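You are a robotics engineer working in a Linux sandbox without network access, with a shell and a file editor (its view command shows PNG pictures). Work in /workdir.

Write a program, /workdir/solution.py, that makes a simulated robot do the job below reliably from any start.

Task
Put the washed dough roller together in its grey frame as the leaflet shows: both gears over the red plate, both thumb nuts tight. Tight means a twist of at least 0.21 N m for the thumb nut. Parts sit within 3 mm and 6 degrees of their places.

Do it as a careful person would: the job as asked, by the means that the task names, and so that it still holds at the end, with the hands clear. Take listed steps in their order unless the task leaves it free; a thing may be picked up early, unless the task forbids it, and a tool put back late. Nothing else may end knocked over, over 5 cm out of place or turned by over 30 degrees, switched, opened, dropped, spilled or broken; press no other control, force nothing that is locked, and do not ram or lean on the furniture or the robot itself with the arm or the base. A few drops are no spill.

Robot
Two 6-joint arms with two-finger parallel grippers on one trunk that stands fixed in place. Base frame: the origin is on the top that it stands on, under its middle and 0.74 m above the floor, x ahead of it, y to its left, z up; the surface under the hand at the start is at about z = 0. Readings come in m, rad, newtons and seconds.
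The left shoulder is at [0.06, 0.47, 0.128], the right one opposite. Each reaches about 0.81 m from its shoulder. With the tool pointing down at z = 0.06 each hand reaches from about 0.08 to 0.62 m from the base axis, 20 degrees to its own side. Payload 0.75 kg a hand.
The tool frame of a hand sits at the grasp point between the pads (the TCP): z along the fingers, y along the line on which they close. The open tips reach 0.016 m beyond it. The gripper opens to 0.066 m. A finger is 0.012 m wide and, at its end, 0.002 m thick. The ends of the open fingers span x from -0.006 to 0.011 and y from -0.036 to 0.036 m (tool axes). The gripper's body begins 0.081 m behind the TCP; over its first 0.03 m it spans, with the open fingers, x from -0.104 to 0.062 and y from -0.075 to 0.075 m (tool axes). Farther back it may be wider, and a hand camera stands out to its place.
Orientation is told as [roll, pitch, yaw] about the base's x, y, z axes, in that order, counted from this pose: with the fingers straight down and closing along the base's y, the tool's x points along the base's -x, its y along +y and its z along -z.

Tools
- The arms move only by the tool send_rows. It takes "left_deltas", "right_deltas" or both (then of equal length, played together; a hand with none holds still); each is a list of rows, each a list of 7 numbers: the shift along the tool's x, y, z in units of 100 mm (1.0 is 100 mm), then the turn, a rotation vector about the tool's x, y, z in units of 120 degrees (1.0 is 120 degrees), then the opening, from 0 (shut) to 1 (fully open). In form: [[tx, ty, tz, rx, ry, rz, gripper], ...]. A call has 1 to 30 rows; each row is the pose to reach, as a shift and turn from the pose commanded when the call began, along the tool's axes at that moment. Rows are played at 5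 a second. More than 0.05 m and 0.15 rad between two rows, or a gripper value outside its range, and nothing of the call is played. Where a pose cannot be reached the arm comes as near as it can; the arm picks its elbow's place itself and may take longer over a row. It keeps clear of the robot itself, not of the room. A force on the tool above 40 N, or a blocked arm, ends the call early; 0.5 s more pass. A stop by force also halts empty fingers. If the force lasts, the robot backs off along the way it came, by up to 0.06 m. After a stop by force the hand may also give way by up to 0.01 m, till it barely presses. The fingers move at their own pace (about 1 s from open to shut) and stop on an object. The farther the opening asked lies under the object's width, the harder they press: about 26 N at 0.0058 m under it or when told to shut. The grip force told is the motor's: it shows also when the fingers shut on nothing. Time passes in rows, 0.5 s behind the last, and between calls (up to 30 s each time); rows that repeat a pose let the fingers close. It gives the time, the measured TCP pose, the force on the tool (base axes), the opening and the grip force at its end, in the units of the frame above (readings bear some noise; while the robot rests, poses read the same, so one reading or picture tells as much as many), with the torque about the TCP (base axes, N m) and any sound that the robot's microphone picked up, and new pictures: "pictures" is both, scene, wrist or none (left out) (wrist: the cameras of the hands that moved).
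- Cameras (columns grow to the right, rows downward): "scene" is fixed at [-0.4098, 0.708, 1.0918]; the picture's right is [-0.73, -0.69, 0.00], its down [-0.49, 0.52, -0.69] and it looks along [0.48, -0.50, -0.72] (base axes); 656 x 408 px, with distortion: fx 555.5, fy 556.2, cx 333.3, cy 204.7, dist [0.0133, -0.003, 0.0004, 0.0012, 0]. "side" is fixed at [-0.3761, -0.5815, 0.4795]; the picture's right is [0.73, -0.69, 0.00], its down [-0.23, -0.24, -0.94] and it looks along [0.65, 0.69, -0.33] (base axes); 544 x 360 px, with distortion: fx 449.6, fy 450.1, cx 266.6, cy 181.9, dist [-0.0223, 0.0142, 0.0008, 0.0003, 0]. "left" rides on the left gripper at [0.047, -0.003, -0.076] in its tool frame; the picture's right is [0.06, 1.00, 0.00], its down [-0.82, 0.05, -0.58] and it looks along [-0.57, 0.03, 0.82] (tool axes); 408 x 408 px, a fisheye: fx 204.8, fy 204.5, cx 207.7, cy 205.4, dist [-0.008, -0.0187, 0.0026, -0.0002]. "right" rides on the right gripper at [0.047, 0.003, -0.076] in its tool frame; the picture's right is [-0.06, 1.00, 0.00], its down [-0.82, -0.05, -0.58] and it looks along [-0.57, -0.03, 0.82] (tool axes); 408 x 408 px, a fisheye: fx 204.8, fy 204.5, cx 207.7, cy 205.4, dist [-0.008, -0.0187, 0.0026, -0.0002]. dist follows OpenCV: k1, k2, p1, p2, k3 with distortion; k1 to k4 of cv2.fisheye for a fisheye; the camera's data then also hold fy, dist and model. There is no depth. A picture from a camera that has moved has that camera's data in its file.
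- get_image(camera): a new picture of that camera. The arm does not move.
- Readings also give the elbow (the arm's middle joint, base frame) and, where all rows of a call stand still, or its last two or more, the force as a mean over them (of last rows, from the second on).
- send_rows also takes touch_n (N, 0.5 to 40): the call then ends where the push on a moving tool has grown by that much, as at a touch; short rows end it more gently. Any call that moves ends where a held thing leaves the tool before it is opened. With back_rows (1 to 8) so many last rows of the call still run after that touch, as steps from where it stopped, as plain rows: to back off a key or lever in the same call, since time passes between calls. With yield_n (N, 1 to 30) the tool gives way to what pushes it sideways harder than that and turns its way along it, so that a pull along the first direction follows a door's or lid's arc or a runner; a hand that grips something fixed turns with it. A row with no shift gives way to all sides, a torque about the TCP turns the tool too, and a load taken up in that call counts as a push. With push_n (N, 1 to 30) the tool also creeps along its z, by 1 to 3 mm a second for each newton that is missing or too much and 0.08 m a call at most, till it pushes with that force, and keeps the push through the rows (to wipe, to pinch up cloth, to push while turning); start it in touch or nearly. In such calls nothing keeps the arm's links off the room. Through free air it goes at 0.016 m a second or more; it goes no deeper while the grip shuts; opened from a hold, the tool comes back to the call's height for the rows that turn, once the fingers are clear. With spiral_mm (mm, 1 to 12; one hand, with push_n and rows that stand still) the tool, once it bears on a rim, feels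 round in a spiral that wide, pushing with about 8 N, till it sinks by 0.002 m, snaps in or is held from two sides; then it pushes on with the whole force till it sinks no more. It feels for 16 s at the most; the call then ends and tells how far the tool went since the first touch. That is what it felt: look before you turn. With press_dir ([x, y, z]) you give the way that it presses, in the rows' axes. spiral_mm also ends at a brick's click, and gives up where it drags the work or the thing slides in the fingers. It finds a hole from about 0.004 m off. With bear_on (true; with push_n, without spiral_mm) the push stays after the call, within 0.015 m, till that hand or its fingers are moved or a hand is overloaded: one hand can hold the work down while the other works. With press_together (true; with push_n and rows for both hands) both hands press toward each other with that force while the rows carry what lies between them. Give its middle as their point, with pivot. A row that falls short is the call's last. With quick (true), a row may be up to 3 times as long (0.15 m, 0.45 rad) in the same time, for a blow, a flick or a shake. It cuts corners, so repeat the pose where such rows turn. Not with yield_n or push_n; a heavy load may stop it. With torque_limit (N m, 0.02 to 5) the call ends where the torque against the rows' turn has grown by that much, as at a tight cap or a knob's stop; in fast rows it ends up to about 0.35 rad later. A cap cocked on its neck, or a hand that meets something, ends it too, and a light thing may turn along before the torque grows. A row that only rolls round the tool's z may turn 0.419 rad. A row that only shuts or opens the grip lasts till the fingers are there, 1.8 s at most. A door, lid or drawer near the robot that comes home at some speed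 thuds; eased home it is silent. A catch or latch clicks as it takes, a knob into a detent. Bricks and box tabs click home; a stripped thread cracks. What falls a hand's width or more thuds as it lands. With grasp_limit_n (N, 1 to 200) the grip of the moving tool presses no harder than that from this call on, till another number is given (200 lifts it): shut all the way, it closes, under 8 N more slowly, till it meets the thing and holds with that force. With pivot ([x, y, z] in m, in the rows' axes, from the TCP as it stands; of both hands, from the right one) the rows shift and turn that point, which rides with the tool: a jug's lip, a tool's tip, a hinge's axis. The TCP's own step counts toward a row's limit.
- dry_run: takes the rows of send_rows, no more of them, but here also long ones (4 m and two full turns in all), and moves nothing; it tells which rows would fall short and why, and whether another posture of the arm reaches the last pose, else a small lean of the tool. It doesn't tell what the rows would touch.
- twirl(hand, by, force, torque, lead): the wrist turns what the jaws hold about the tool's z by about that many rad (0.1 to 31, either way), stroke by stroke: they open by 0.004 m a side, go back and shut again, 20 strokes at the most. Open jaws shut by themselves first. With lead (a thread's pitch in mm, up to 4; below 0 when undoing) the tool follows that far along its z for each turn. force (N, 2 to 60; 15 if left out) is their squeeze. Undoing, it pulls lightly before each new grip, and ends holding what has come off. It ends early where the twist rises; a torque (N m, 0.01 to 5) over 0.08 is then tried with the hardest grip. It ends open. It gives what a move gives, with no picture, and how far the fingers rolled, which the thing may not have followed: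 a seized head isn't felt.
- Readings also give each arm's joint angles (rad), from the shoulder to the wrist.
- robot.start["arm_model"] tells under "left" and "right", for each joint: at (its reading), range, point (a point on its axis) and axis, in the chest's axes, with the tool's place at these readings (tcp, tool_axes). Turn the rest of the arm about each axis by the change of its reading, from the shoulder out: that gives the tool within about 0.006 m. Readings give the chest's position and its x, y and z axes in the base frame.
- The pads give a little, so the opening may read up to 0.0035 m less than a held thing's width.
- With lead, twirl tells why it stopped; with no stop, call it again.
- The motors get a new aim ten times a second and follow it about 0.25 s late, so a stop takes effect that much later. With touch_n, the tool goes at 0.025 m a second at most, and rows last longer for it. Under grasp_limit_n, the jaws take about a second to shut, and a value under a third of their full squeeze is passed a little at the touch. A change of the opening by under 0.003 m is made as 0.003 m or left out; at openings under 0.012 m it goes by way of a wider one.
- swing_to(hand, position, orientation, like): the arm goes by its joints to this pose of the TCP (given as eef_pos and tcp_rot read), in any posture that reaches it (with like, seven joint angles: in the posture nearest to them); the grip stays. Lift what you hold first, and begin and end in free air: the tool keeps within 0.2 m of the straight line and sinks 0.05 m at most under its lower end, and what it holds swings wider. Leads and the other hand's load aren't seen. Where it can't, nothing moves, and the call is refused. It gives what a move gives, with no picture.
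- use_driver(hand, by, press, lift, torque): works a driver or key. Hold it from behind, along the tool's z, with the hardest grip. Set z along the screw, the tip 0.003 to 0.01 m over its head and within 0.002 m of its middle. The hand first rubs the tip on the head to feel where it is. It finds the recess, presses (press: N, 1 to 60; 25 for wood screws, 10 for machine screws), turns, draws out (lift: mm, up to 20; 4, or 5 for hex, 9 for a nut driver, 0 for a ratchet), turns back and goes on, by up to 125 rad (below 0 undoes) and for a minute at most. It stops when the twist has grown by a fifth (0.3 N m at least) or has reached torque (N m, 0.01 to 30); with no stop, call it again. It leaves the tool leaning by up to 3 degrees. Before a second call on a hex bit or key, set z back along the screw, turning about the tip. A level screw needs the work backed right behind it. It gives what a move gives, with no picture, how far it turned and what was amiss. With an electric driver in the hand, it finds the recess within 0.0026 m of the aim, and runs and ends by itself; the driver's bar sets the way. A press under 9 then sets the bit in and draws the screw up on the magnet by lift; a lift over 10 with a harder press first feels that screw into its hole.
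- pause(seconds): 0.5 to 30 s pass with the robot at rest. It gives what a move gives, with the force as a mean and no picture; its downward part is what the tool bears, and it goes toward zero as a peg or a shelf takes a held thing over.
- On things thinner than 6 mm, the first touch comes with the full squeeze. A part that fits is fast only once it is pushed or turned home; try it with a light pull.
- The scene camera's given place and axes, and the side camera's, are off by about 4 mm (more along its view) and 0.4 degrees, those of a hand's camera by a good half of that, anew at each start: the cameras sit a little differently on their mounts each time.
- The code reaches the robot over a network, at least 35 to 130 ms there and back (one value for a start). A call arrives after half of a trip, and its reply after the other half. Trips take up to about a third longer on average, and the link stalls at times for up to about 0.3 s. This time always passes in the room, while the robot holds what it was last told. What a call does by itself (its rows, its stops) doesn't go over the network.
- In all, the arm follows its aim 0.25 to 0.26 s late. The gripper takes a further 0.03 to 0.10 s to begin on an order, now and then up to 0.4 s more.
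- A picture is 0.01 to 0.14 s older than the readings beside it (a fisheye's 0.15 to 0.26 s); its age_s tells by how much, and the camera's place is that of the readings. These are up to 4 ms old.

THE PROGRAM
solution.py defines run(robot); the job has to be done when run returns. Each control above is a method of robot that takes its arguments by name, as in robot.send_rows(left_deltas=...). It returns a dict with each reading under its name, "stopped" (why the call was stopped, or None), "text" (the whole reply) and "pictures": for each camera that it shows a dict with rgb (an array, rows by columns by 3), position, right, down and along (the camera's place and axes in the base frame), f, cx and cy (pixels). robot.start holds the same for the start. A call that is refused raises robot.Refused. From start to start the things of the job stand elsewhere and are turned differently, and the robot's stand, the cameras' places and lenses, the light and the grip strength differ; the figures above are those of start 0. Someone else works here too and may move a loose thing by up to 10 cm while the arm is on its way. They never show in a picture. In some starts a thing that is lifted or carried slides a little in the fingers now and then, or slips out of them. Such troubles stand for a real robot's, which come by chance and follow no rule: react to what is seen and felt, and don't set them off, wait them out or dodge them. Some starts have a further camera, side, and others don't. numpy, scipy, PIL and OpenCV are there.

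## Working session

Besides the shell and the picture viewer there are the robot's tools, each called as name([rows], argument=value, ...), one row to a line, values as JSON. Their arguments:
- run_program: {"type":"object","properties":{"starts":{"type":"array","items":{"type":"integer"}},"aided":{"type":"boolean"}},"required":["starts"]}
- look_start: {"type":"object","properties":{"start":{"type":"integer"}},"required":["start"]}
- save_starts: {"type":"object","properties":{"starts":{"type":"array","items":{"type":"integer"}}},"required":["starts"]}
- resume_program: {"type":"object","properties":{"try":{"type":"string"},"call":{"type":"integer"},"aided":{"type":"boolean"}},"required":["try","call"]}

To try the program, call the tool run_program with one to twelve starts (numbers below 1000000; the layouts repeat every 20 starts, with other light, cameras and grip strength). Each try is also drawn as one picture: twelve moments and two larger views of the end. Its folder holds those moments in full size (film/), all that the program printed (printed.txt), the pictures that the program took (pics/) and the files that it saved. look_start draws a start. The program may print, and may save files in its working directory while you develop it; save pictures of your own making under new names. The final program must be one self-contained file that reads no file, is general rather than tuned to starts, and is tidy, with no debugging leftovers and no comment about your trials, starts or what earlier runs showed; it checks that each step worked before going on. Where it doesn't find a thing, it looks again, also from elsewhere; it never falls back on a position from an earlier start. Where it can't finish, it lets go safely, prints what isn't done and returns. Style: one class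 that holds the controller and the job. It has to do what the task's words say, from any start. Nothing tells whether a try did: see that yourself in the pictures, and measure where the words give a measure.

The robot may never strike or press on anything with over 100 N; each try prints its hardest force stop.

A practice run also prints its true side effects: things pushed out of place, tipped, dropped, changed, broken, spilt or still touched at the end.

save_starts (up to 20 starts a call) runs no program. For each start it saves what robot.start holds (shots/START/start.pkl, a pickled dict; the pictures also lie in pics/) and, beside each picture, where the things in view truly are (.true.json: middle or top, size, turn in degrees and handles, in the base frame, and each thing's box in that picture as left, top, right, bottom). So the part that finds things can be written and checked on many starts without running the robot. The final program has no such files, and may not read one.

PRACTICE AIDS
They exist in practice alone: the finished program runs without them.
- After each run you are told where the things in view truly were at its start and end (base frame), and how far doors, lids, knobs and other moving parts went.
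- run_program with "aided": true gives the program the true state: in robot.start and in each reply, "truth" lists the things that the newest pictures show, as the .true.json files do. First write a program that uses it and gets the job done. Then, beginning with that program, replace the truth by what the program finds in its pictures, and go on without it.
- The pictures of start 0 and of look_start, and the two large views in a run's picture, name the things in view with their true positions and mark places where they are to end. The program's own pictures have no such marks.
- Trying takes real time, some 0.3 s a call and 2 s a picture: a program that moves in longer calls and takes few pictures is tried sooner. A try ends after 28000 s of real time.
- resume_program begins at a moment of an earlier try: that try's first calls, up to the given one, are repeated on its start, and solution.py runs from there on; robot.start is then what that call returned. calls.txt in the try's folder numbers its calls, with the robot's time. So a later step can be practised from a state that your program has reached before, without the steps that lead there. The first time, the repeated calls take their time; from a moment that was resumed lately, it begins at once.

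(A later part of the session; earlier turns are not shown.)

run_program(starts=[0,10,16,17], aided=true)

```text
start 0: the program ran to its end; ended at 746 s after 352 calls; force stops 1, the hardest at 40 N; side effects: none; picture: runs/008_start0/film.png
truly, at the start (base frame, m): lower bearing block middle [0.151, 0.135, 0.009], turned 105.0 degrees; lower bearing block middle [0.443, -0.132, 0.009], turned 74.0 degrees; middle bearing block middle [0.109, -0.023, 0.021], turned -29.0 degrees; middle bearing block middle [0.127, -0.113, 0.021], turned 94.0 degrees; upper bearing block middle [0.138, 0.071, 0.019], turned 54.0 degrees; upper bearing block middle [0.512, -0.27, 0.019], turned 116.0 degrees; handwheel roller middle [0.142, 0.269, 0.036], turned -76.0 degrees; plain roller middle [0.227, 0.299, 0.036], turned -76.0 degrees; dough chute middle [0.396, 0.149, 0.017], turned -129.0 degrees; dough chute middle [0.35, -0.195, 0.017], turned -93.0 degrees; bridge bar middle [0.412, -0.015, 0.006], turned -87.0 degrees; thumb nut middle [0.599, 0.288, 0.008], turned 32.0 degrees; thumb nut middle [0.188, -0.162, 0.008], turned 17.0 degrees; dough roller leaflet middle [0.577, 0.006, 0.133], turned -90.0 degrees; roller rest middle [0.181, 0.294, 0.02], turned -76.0 degrees
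truly, at the end (base frame, m): lower bearing block middle [0.27, 0.085, 0.039], turned -90.0 degrees; lower bearing block middle [0.27, -0.045, 0.039], turned 90.0 degrees; middle bearing block middle [0.27, 0.085, 0.069], turned -90.0 degrees; middle bearing block middle [0.27, -0.045, 0.069], turned -90.0 degrees; upper bearing block middle [0.27, 0.085, 0.108], turned -90.0 degrees; upper bearing block middle [0.27, -0.045, 0.108], turned 90.0 degrees; handwheel roller middle [0.271, 0.005, 0.048], turned -90.0 degrees; plain roller middle [0.27, 0.014, 0.089], turned -90.0 degrees; dough chute middle [0.217, 0.02, 0.063], turned 91.0 degrees; dough chute middle [0.323, 0.02, 0.063], turned 90.0 degrees; bridge bar middle [0.271, 0.021, 0.134], turned -90.0 degrees; thumb nut middle [0.599, 0.288, 0.008], turned 32.0 degrees; thumb nut middle [0.297, -0.045, 0.155], turned -34.0 degrees; roller rest middle [0.184, 0.294, 0.02], turned -76.0 degrees; dough roller leaflet middle [0.577, 0.006, 0.133], turned -90.0 degrees
Traceback (most recent call last):
  File "solution.py", line 1474, in run
    job.run()
    ~~~~~~~^^
  File "solution.py", line 1388, in run
    raise RuntimeError('no way to fit the ' + kind.name)
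RuntimeError: no way to fit the thumb nut

calls 352 pics 71 cpu 42

start 10: the program ran to its end; ended at 992 s after 396 calls; force stops 0; side effects: none; picture: runs/008_start10/film.png
truly, at the start (base frame, m): lower bearing block middle [0.337, -0.301, 0.009], turned -164.0 degrees; lower bearing block middle [0.4, -0.471, 0.009], turned -160.0 degrees; middle bearing block middle [0.233, -0.293, 0.021], turned -39.0 degrees; middle bearing block middle [0.068, -0.192, 0.021], turned -66.0 degrees; upper bearing block middle [0.133, -0.164, 0.019], turned -7.0 degrees; upper bearing block middle [0.112, -0.036, 0.019], turned 26.0 degrees; handwheel roller middle [0.149, 0.138, 0.036], turned -89.0 degrees; plain roller middle [0.239, 0.148, 0.036], turned -89.0 degrees; dough chute middle [0.355, 0.185, 0.017], turned -64.0 degrees; dough chute middle [0.491, -0.442, 0.017], turned -65.0 degrees; bridge bar middle [0.419, -0.087, 0.006], turned -90.0 degrees; thumb nut middle [0.451, 0.276, 0.008], turned -143.0 degrees; thumb nut middle [0.063, -0.124, 0.008], turned -13.0 degrees; dough roller leaflet middle [0.582, -0.087, 0.133], turned -90.0 degrees
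truly, at the end (base frame, m): lower bearing block middle [0.27, -0.015, 0.039], turned -90.0 degrees; lower bearing block middle [0.27, -0.145, 0.039], turned 90.0 degrees; middle bearing block middle [0.27, -0.015, 0.069], turned -90.0 degrees; middle bearing block middle [0.27, -0.145, 0.069], turned -90.0 degrees; upper bearing block middle [0.27, -0.015, 0.108], turned 90.0 degrees; upper bearing block middle [0.27, -0.145, 0.108], turned -90.0 degrees; handwheel roller middle [0.27, -0.096, 0.048], turned -90.0 degrees; plain roller middle [0.27, -0.087, 0.089], turned -90.0 degrees; dough chute middle [0.217, -0.08, 0.063], turned -90.0 degrees; dough chute middle [0.323, -0.08, 0.063], turned 90.0 degrees; bridge bar middle [0.27, -0.08, 0.134], turned 90.0 degrees; thumb nut middle [0.243, -0.015, 0.156], turned -4.0 degrees; thumb nut middle [0.297, -0.145, 0.151], turned 4.0 degrees; roller rest middle [0.193, 0.153, 0.02], turned -89.0 degrees
calls 396 pics 68 cpu 39

start 16: the program ran to its end; ended at 731 s after 325 calls; force stops 0; side effects: none; picture: runs/008_start16/film.png
truly, at the start (base frame, m): lower bearing block middle [0.383, -0.365, 0.009], turned 101.0 degrees; lower bearing block middle [0.176, -0.245, 0.009], turned -5.0 degrees; middle bearing block middle [0.087, 0.026, 0.021], turned -26.0 degrees; middle bearing block middle [0.368, -0.097, 0.021], turned -87.0 degrees; upper bearing block middle [0.202, -0.151, 0.019], turned 171.0 degrees; upper bearing block middle [0.079, -0.133, 0.019], turned -24.0 degrees; handwheel roller middle [0.135, 0.246, 0.036], turned -91.0 degrees; plain roller middle [0.225, 0.253, 0.036], turned -91.0 degrees; dough chute middle [0.335, 0.206, 0.017], turned 61.0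 degrees; dough chute middle [0.477, -0.267, 0.017], turned -27.0 degrees; bridge bar middle [0.365, 0.033, 0.006], turned -93.0 degrees; thumb nut middle [0.466, 0.306, 0.008], turned 150.0 degrees; thumb nut middle [0.339, -0.164, 0.008], turned 33.0 degrees; roller rest middle [0.18, 0.259, 0.02], turned -91.0 degrees
truly, at the end (base frame, m): lower bearing block middle [0.22, 0.085, 0.039], turned -90.0 degrees; lower bearing block middle [0.22, -0.045, 0.039], turned -90.0 degrees; middle bearing block middle [0.22, 0.085, 0.069], turned -90.0 degrees; middle bearing block middle [0.22, -0.045, 0.069], turned 90.0 degrees; upper bearing block middle [0.22, -0.045, 0.108], turned 90.0 degrees; upper bearing block middle [0.22, 0.085, 0.108], turned 90.0 degrees; handwheel roller middle [0.221, 0.005, 0.048], turned -90.0 degrees; plain roller middle [0.22, 0.014, 0.089], turned -90.0 degrees; dough chute middle [0.167, 0.02, 0.063], turned 91.0 degrees; dough chute middle [0.273, 0.02, 0.063], turned 90.0 degrees; bridge bar middle [0.22, 0.02, 0.134], turned -90.0 degrees; thumb nut middle [0.466, 0.306, 0.008], turned 150.0 degrees; thumb nut middle [0.247, -0.045, 0.153], turned -150.0 degrees; roller rest middle [0.18, 0.259, 0.02], turned -91.0 degrees; dough roller leaflet middle [0.523, 0.038, 0.133], turned -89.0 degrees
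Traceback (most recent call last):
  File "solution.py", line 1474, in run
    job.run()
    ~~~~~~~^^
  File "solution.py", line 1388, in run
    raise RuntimeError('no way to fit the ' + kind.name)
RuntimeError: no way to fit the thumb nut

calls 325 pics 68 cpu 40

start 17: the program ran to its end; ended at 446 s after 291 calls; force stops 9, the hardest at 53 N; side effects: none; picture: runs/008_start17/film.png
truly, at the start (base frame, m): lower bearing block middle [0.094, -0.059, 0.009], turned 155.0 degrees; lower bearing block middle [0.252, -0.35, 0.009], turned -124.0 degrees; middle bearing block middle [0.403, -0.393, 0.021], turned 141.0 degrees; middle bearing block middle [0.292, -0.407, 0.021], turned -86.0 degrees; upper bearing block middle [0.394, -0.231, 0.019], turned 105.0 degrees; upper bearing block middle [0.509, -0.325, 0.019], turned 180.0 degrees; handwheel roller middle [0.142, 0.249, 0.036], turned -116.0 degrees; plain roller middle [0.227, 0.217, 0.036], turned -116.0 degrees; dough chute middle [0.468, 0.383, 0.017], turned -117.0 degrees; dough chute middle [0.187, -0.219, 0.017], turned 173.0 degrees; bridge bar middle [0.414, -0.019, 0.006], turned 81.0 degrees; thumb nut middle [0.456, 0.258, 0.008], turned 19.0 degrees; thumb nut middle [0.335, -0.319, 0.008], turned -7.0 degrees; roller rest middle [0.188, 0.243, 0.02], turned -116.0 degrees
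truly, at the end (base frame, m): lower bearing block middle [0.27, -0.13, 0.024], turned 137.0 degrees; lower bearing block middle [0.275, 0.011, 0.019], turned 46.0 degrees; middle bearing block middle [0.564, -0.396, 0.011], turned 117.0 degrees; middle bearing block middle [0.272, -0.095, 0.143], turned -90.0 degrees; upper bearing block middle [0.394, -0.231, 0.019], turned 105.0 degrees; upper bearing block middle [0.509, -0.325, 0.019], turned 180.0 degrees; handwheel roller middle [0.278, -0.048, 0.056], turned -90.0 degrees; plain roller middle [0.228, 0.216, 0.036], turned -116.0 degrees; dough chute middle [0.468, 0.383, 0.017], turned -117.0 degrees; dough chute middle [0.187, -0.219, 0.017], turned 173.0 degrees; bridge bar middle [0.414, -0.019, 0.006], turned 81.0 degrees; thumb nut middle [0.456, 0.258, 0.008], turned 19.0 degrees; thumb nut middle [0.335, -0.319, 0.008], turned -7.0 degrees; roller rest middle [0.19, 0.242, 0.02], turned -116.0 degrees; dough roller leaflet middle [0.584, -0.03, 0.133], turned -90.0 degrees
 recent call last):
  File "solution.py", line 1474, in run
    job.run()
    ~~~~~~~^^
  File "solution.py", line 1391, in run
    self.set_in(plan.pick.arm, plan)
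    ~~~~~~~~~~~^^^^^^^^^^^^^^^^^^^^^
  File "solution.py", line 1336, in set_in
    goal = self.aim_at_seat(arm, seat)
  File "solution.py", line 1324, in aim_at_seat
    raise RuntimeError('lost the part')
RuntimeError: lost the part

calls 291 pics 50 cpu 37
```

```bash
cd /workdir && ls && wc -l src/* dev/*.py && cat src/a_geometry.py src/b_models.py
```

```text
build.py
dev
pics
runs
shots
solution.py
src
start0
up.py
v
   248 src/a_geometry.py
   160 src/b_models.py
   286 src/c_vision.py
   105 src/d_arms.py
   600 src/e_job.py
    20 dev/ba.py
    15 dev/cal0.py
    81 dev/devtail.py
    30 dev/e1.py
    35 dev/e2.py
    29 dev/e3.py
    22 dev/e4.py
    45 dev/explib.py
    39 dev/geo.py
    31 dev/kin.py
    38 dev/lib.py
    22 dev/logs.py
    47 dev/models.py
    21 dev/plot.py
   145 dev/shape.py
    14 dev/show.py
    17 dev/t1.py
    20 dev/t10.py
    42 dev/t11.py
    36 dev/t12.py
     9 dev/t13.py
     7 dev/t14.py
    17 dev/t15.py
    18 dev/t16.py
    29 dev/t17.py
    30 dev/t18.py
    24 dev/t19.py
    18 dev/t2.py
    19 dev/t3.py
    14 dev/t4.py
    30 dev/t5.py
    10 dev/t6.py
    10 dev/t7.py
    19 dev/t8.py
    25 dev/t9.py
  2427 total
"""Puts the dough roller together as its leaflet shows.

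Things are found by their colour and measured by laying their edge models over the pictures.
The fixed frame serves as the gauge that calibrates both arms. Every part is measured in the
hand before it is set in, and again in its place after it has been let go.
Poses are 4 x 4 matrices in the base frame; model sizes are written in millimetres.
"""
import itertools
from types import SimpleNamespace as Bunch

import cv2
import numpy as np
from scipy.optimize import least_squares
from scipy.spatial import ConvexHull
from scipy.spatial.transform import Rotation

cv2.setNumThreads(1)

MM, DEG = 1e-3, np.pi / 180
X, Y, Z = np.eye(3)
TOOL_DOWN = np.diag([-1.0, 1.0, -1.0, 1.0])


# ---------------------------------------------------------------- poses

def rigid(position=(0, 0, 0), rotvec=(0, 0, 0)):
    pose = np.eye(4)
    pose[:3, :3] = cv2.Rodrigues(np.array(rotvec, float))[0]
    pose[:3, 3] = position
    return pose


def turn(axis, angle):
    return rigid(rotvec=np.multiply(axis, angle))


def from_axes(axes, position):
    u, _, v = np.linalg.svd(np.transpose(axes))
    pose = rigid(position)
    pose[:3, :3] = u @ v
    return pose


def inverse(pose):
    back = np.eye(4)
    back[:3, :3] = pose[:3, :3].T
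    back[:3, 3] = -pose[:3, 3] @ pose[:3, :3]
    return back


def apply(pose, points):
    return points @ pose[:3, :3].T + pose[:3, 3]


def twist(pose):
    """Shift and rotation vector of a pose."""
    return np.r_[pose[:3, 3], Rotation.from_matrix(pose[:3, :3]).as_rotvec()]


def about(centre, motion):
    """The motion, given in the axes of the pose `centre`, as a motion in the base frame."""
    return centre @ motion @ inverse(centre)


def raised(pose, height):
    return rigid(Z * height) @ pose


def between(start, end, share):
    """The pose that lies a share of the way from one pose to another."""
    step = twist(inverse(start) @ end) * share
    return start @ rigid(step[:3], step[3:])


def norm(vectors):
    return np.sqrt(np.sum(np.square(vectors), -1))


def unit(vectors):
    return vectors / (norm(vectors)[..., None] + 1e-12)


def angle_of(pose):
    return np.arccos(np.clip((np.trace(pose[:3, :3]) - 1) / 2, -1, 1))


# ---------------------------------------------------------------- arm kinematics
# Joints: waist, shoulder, elbow, forearm roll, wrist pitch, wrist roll.

def chain(arm, q):
    """Tool pose, and a point on each joint's axis with that axis."""
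    waist = turn(Z, q[0])
    fore = waist @ turn(Y, q[1] + q[2])
    wrist = fore @ turn(Z, q[3])
    tool = wrist @ turn(Y, q[4]) @ turn(Z, q[5])
    lean = q[1] + arm.crank
    elbow = arm.shoulder + arm.lengths[0] * (np.sin(lean) * waist[:3, 0] + np.cos(lean) * Z)
    centre = elbow + arm.lengths[1] * fore[:3, 2]
    tool[:3, 3] = centre + arm.lengths[2] * tool[:3, 2]
    points = np.array([arm.shoulder, arm.shoulder, elbow, centre, centre, centre])
    axes = np.array([Z, waist[:3, 1], waist[:3, 1], fore[:3, 2], wrist[:3, 1], tool[:3, 2]])
    return tool, points, axes


def forward(arm, q):
    return chain(arm, q)[0]


def jacobian(arm, q, point):
    _, points, axes = chain(arm, q)
    return np.vstack([np.cross(axes, point - points).T, axes.T])


def wrist_offset(arm, tool):
    return tool[:3, 3] - arm.lengths[2] * tool[:3, 2] - arm.shoulder


def solve_joints(arm, tool, roll_near=0.0):
    """Elbow-up joints for a tool pose; a pose out of reach gives a straight elbow."""
    upper, fore, _ = arm.lengths
    reach = wrist_offset(arm, tool)
    bend = np.arccos(np.clip((reach @ reach - upper ** 2 - fore ** 2) / (2 * upper * fore), -1, 1))
    waist = np.arctan2(reach[1], reach[0])
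    lean = (np.arctan2(norm(reach[:2]), reach[2])
            - np.arctan2(fore * np.sin(bend), upper + fore * np.cos(bend)))
    rest = (turn(Z, waist) @ turn(Y, lean + bend))[:3, :3].T @ tool[:3, :3]
    roll = np.arctan2(rest[2, 1], -rest[2, 0])
    roll += 2 * np.pi * np.round((roll_near - roll) / (2 * np.pi))
    return np.array([waist, lean - arm.crank, bend + arm.crank, np.arctan2(rest[1, 2], rest[0, 2]),
                     np.arccos(np.clip(rest[2, 2], -1, 1)), roll])


def gravity_load(arm, q, payload=0.0):
    """Relative moment of the arm's weight, and of a payload in its hand, about each joint."""
    tool, points, axes = chain(arm, q)
    load = np.zeros(6)
    hand = tool[:3, 3] - 0.1 * tool[:3, 2]
    for place, mass, joints in ((points[2], 0.5, 2), (points[4], 0.5, 4), (hand, 1.0, 6),
                                (tool[:3, 3], payload, 6)):
        lever = place - points[:joints]
        load[:joints] += mass * (axes[:joints, 1] * lever[:, 0] - axes[:joints, 0] * lever[:, 1])
    return load


# ---------------------------------------------------------------- edge models

def box(x0, x1, y0, y1, z0, z1):
    return np.array(list(itertools.product((x0, x1), (y0, y1), (z0, z1))), float)


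def ring(radius, z, x=0.0, y=0.0):
    angles = np.linspace(0, 2 * np.pi, 25)
    return np.c_[x + radius * np.cos(angles), y + radius * np.sin(angles), np.full(25, z)]


def cylinder(radius, z0, z1, x=0.0, y=0.0):
    return np.vstack([ring(radius, z0, x, y)[1:], ring(radius, z1, x, y)[1:]])


def disc(radius, x0, x1):
    """A cylinder along x."""
    return cylinder(radius, x0, x1)[:, [2, 0, 1]]


def solid(pieces):
    """A union of convex pieces, each given by its corners."""
    hulls = [ConvexHull(np.asarray(piece) * MM) for piece in pieces]
    planes = [h.equations[np.unique(np.round(h.equations * 1e5).astype(int), True, axis=0)[1]]
              for h in hulls]
    corners = np.vstack([h.points for h in hulls])
    low, high = corners.min(0), corners.max(0)
    return Bunch(hulls=hulls, planes=np.vstack(planes), corners=corners, centre=(low + high) / 2,
                 half=(high - low) / 2, radius=norm(high - low) / 2,
                 first=np.cumsum([0] + [len(p) for p in planes[:-1]]))


def distance(shape, points):
    """How far at least each point lies outside the shape; below zero inside it."""
    heights = points @ shape.planes[:, :3].T + shape.planes[:, 3]
    return np.maximum.reduceat(heights, shape.first, axis=1).min(1)


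def clearance(points, things, far=0.03):
    """Least distance of the points from the (shape, pose) things, counted up to `far`."""
    least = far
    middle = points.mean(0)
    radius = norm(points - middle).max()
    for shape, pose in things:
        if norm(apply(pose, shape.centre) - middle) < radius + shape.radius + least:
            local = (points - pose[:3, 3]) @ pose[:3, :3]
            local = local[(np.abs(local - shape.centre) < shape.half + max(least, 0)).all(1)]
            if len(local):
                least = min(least, distance(shape, local).min())
    return least


def hides(shape, eye, points, grow=-0.06 * MM):
    """Which of the sight lines from the eye to the points pass through the shape."""
    gap = (grow - shape.planes[:, :3] @ eye - shape.planes[:, 3]).astype(np.float32)
    rate = ((points - eye) @ shape.planes[:, :3].T).astype(np.float32)
    rate[np.abs(rate) < 1e-9] = 1e-9
    crossing = gap / rate
    enter = np.maximum.reduceat(np.where(rate < 0, crossing, 0), shape.first, axis=1)
    leave = np.minimum.reduceat(np.where(rate > 0, crossing, 1), shape.first, axis=1)
    return (np.maximum(enter, 0) < np.minimum(leave, 1)).any(1)


def edge_model(pieces, lines=(), step=1.0):
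    """A solid with sample points along its creases, its outline edges and any drawn lines."""
    shape = solid(pieces)
    edges = []
    for hull in shape.hulls:
        normal = hull.equations[:, :3]
        for a, neighbours in enumerate(hull.neighbors):
            for k, b in enumerate(neighbours):
                if a < b and normal[a] @ normal[b] < 0.9995:
                    edges.append((*hull.points[np.delete(hull.simplices[a], k)], normal[a], normal[b]))
    for line in lines:
        edges += [(a * MM, b * MM, Z, -Z) for a, b in zip(line[:-1], line[1:])]
    samples = []
    for start, end, left, right in edges:
        count = max(1, round(norm(end - start) / (step * MM)))
        samples += [(start + (end - start) * (k + 0.5) / count, unit(end - start), left, right)
                    for k in range(count)]
    points, along, left, right = np.transpose(samples, (1, 0, 2))
    across = np.cross(along, left)
    filled = sum(6 * (distance(shape, points + 0.05 * MM * (np.cos(a) * left + np.sin(a) * across)) < 0)
                 for a in (np.arange(60) + 0.37) * 6 * DEG)
    bend = (left * right).sum(1)
    keep = np.where(bend > 0.93, filled <= 190, (np.abs(filled - 180) > 21) & (filled < 345))
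    keep = np.flatnonzero(keep | (bend < -0.999))
    keep = keep[np.unique(np.round(points[keep] * 2e4).astype(int), True, axis=0)[1]]
    keep = np.random.default_rng(0).permutation(keep)
    shape.points, shape.along = points[keep], along[keep]
    shape.left, shape.right, shape.smooth = left[keep], right[keep], bend[keep] > 0.93
    return shape


def surface_points(shape, spacing):
    """Points spread over the faces of a solid."""
    found = []
    for hull in shape.hulls:
        for corners in hull.points[hull.simplices]:
            n = int(norm(corners - np.roll(corners, 1, 0)).max() / (0.6 * spacing)) + 1
            i, j = np.triu_indices(n + 1)
            found.append(np.c_[i, j - i, n - j] @ corners / n)
    found = np.vstack(found)
    return found[np.unique(np.floor(found / spacing).astype(int), True, axis=0)[1]]


# ---------------------------------------------------------------- the things
# In the frame's axes x runs along the rollers toward the red plate.

def frame_pieces():
    pieces = [box(-85, 115, -75, 75, 0, 8), box(79, 112.5, -50, 50, 8, 12.5),
              box(115, 138, -12.4, 12.4, 0, 3), box(-108, -85, -12.4, 12.4, 0, 3)]
    post = np.vstack([box(57, 73, 15.5, 36, 8, 124), box(59, 71, 17.5, 36, 124, 128)])
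    key = np.vstack([box(-20, 20, 43, 63, 45.6, 53.6), box(-18, 18, 45, 61, 53.6, 58.3)])
    for side in (1, -1):
        pieces += [post * [side, 1, 1], post * [side, -1, 1],
                   box(57, 73, -15.5, 15.5, 8, 30) * [side, 1, 1],
                   cylinder(3.8, 128, 156, 65 * side, 27 * side),
                   box(-25.7, 25.7, 37.2, 68.7, 8, 45.6) * [1, side, 1], key * [1, side, 1]]
    return pieces


def block_pieces(height, groove_above, groove_below):
    angles = np.linspace(0, np.pi / 2, 5)
    arc = 6.5 * np.c_[np.sin(angles), np.cos(angles)]
    half = [box(-11.5, 11.5, 6.5, 15, 0, height), box(8.5, 11.5, 15, 19, 0, height),
            box(-11.5, -8.5, 15, 19, 0, height)]
    half += [np.array([(x, y, z) for x in (-11.5, 11.5) for y, depth in arc[k:k + 2]
                       for z in (depth * groove_below, height - depth * groove_above)]) for k in range(4)]
    return half + [piece * [1, -1, 1] for piece in half]


def roller_pieces(handwheel, ribs=True):
    pieces = [disc(6, -82, 101 if handwheel else 94), disc(9.3, -53, 53), disc(21, 83.5, 93.3),
              disc(14 if ribs else 20.1, -48.6, 48.6)]
    if ribs:
        pieces += [disc(20.1, 15.33 * k - 1.15, 15.33 * k + 1.15) for k in range(-2, 3)]
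        pieces += [disc(20.1, 44.7, 48.6), disc(20.1, -48.6, -44.7)]
    return pieces + [disc(27.5, 101, 111)] * handwheel


def chute_pieces():
    return [box(-46, 46, -28, 28, 15, 18), box(42.5, 46, -28, 28, 18, 34),
            box(-46, -42.5, -28, 28, 18, 34), box(-24.5, 24.5, -14.3, 14.3, 0, 15)]


def bridge_pieces():
    return [box(53, 77, -38, 38, 0, 12), box(-77, -53, -38, 38, 0, 12), box(-53, 53, -14, 14, 0, 12)]


def leaflet_model():
    """The leaning board with its printed grid; y runs away from the reader."""
    def on_board(points):
        return apply(turn(X, 62 * DEG), np.array(points, float))

    lines = [[(-202, up, 0.1), (202, up, 0.1)] for up in (8, 95, 183, 270)]
    lines += [[(across, 95, 0.1), (across, 270, 0.1)] for across in (-101, 0, 101)]
    return edge_model([on_board(box(-210, 210, 0, 300, -1, 0))], map(on_board, lines), step=5)


FRAME = edge_model(frame_pieces(), step=2)
RED_PLATE = np.array([96, 0, 12.5]) * MM
LEAFLET = leaflet_model()
LEAFLET_STAND = solid([np.vstack([box(-210, 210, -10, 185, 0, 0), box(-210, 210, 135, 145, 267, 267)])])
WALL = solid([box(-900, 900, 195, 400, 0, 900)])
HANDWHEEL = solid([disc(27.5, 101, 111)])
REST = solid([box(-75, 75, -80, 80, 0, 12), box(55, 75, -80, 80, 0, 39), box(-75, -55, -80, 80, 0, 39)])
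ROBOT_FEET = solid([cylinder(50, 0, 700), cylinder(105, 0, 30, 60, 470), cylinder(105, 0, 30, 60, -470),
                    cylinder(70, 0, 190, 60, 470), cylinder(70, 0, 190, 60, -470)])


# ---------------------------------------------------------------- the hand, in the tool's axes

FULL_OPENING = 0.066
PINCH = np.array([2.5, 0, 15.4]) * MM
FINGER_PIECES = [np.vstack([box(-1.6, 8, 0, 3, 15, 15.4), box(-13, 14.5, 3.3, 22, -20, -20),
                            box(-25, 21, 5.5, 27, -45, -45)]),
                 box(-29, 29.5, 6.5, 29, -62, -41), box(-21, 20, 7.5, 28, -74, -60)]
FINGERS = {side: solid([piece * [1, side, 1] for piece in FINGER_PIECES]) for side in (1, -1)}
FINGER_POINTS = surface_points(FINGERS[1], 4.5 * MM)
RAIL = solid([box(-22, 19, -75, 75, -100, -73)])
PALM_POINTS = np.vstack([
    surface_points(RAIL, 6 * MM),
    surface_points(solid([box(-33, 28, -30, 30, -130, -84), box(-102, -48, -21, 21, -150, -90),
                          box(38, 55, -9, 9, -95, -72)]), 7 * MM),
    surface_points(solid([box(-35, 35, -35, 35, -235, -130)]), 20 * MM)])


def hand_points(opening):
    finger = FINGER_POINTS + Y * opening / 2
    return np.vstack([finger, finger * [1, -1, 1], PALM_POINTS])


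def finger_lines(opening):
    """Points and directions of the finger edges that the hand camera sees against the room."""
    corners = np.array([(7.96, 0, 15.4), (-0.9, -0.15, 14.9), (-23.1, 6.1, -45.6),
                        (7.95, 3.56, 15.6), (14.2, 22.2, -19.9)]) * MM + Y * opening / 2
    points, along = [], []
    for a, b, count in ((0, 1, 8), (1, 2, 30), (3, 4, 25)):
        for side in (1, -1):
            start, end = corners[[a, b]] * [1, side, 1]
            points += list(start + np.linspace(0.1, 0.92, count)[:, None] * (end - start))
            along += [unit(end - start)] * count
    return np.array(points), np.array(along)


# ---------------------------------------------------------------- the parts and the steps

def pinches(point, yaws, width, tilts, beyond=0.0, pinch=PINCH, cost=0.0):
    """Grasps of a part with the fingertips at a point of it, leaning about the closing line."""
    grasps = []
    for yaw, tilt in itertools.product(yaws, tilts):
        corner = 0 if beyond else 4.5 * abs(np.sin(tilt * DEG))
        tool = (rigid((point + Z * corner) * MM, Z * yaw * DEG) @ TOOL_DOWN @ turn(Y, tilt * DEG)
                @ rigid(Z * beyond * MM - pinch))
        grasps.append(Bunch(tool=tool, width=width * MM, cost=cost + (tilt / 25) ** 2))
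    return grasps


def make_kind(name, colour, pieces, grasps, seats, entry, **more):
    """A kind of part. `entry` is the height over its seat at which it first has to fit."""
    kind = Bunch(name=name, colour=colour, shape=edge_model(pieces, more.pop('lines', ())), grasps=grasps,
                 seats=[rigid(np.multiply(seat, MM)) for seat in seats], entry=entry * MM,
                 alike=[np.eye(4), turn(Z, np.pi)], yaws=np.arange(0, 180, 10) * DEG, rests=[np.eye(4)],
                 drops=[0.0], mass=0.03, spin=None, handwheel=None, lean_cost=0.0, hover=(entry + 22) * MM)
    kind.body = kind.patch = kind.shape
    vars(kind).update(more)
    kind.skin = surface_points(kind.body, 7 * MM)
    return kind


def block_kind(name, colour, height, grooves, seat, tips, **more):
    grasps = pinches((0, 0, tips), [90], 23, TILTS) + pinches((0, 0, height - 9), [0], 30, (-15, 0, 15), cost=4)
    return make_kind(name, colour, block_pieces(height, *grooves), grasps,
                     [(65, 0, seat), (-65, 0, seat)], 128 - seat, **more)


def roller_kind(name, handwheel, seat, balance):
    return make_kind(
        name, 'brass', roller_pieces(handwheel),
        pinches((balance, 0, 0), [0, 180], 40, (-30, -20, -10, 0, 10, 20, 30), beyond=8), [(0, 0, seat)], 6,
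        alike=[turn(X, lean * DEG) for lean in (0, -8, 8, -16, 16, -25, 25)],
        yaws=np.arange(0, 360, 6) * DEG, rests=[rigid(Z * 36 * MM)], mass=0.25, spin=0, lean_cost=0.5,
        hover=(152 - seat) * MM, body=solid(roller_pieces(handwheel, ribs=False)),
        patch=solid([disc(21, 83.5, 93.3)]), handwheel=handwheel)


TILTS = (-40, -30, -20, -10, 0, 10, 20, 30, 40)
STEPS = [
    block_kind('lower bearing block', 'brass', 18, (1, 0), 30, 6, drops=np.arange(0, 0.041, 0.004)),
    roller_kind('handwheel roller', True, 47.5, 15.3),
    block_kind('middle bearing block', 'blue', 41, (1, 1), 48, 26),
    roller_kind('plain roller', False, 88.5, 7.7),
    block_kind('upper bearing block', 'black', 38, (0, 1), 89, 25),
    make_kind('dough chute', 'green', chute_pieces(),
              [grasp for y in (0, -10, 10) for grasp in
               pinches((44.25, y, 22), [90, -90], 3.5, TILTS, cost=(y / 8) ** 2)],
              [(0, 53, 45.6), (0, -53, 45.6)], 12.7),
    make_kind('bridge bar', 'black', bridge_pieces(), pinches((0, 0, 4), [0], 28, TILTS), [(0, 0, 128)], 28,
              lines=[ring(4.5, 12.05, 65 * side, 27 * side) for side in (1, -1)]),
    make_kind('thumb nut', 'brass', [cylinder(15, 5.5, 16), cylinder(9, 0, 5.5)],
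              pinches((0, 0, 5), [0], 30, (0,), pinch=PINCH * Z), [(65, 27, 140), (-65, -27, 140)], 16,
              lines=[ring(4.2, 16.05)], alike=[turn(Z, yaw * DEG) for yaw in range(0, 360, 30)],
              yaws=[0.0], spin=2)]
```

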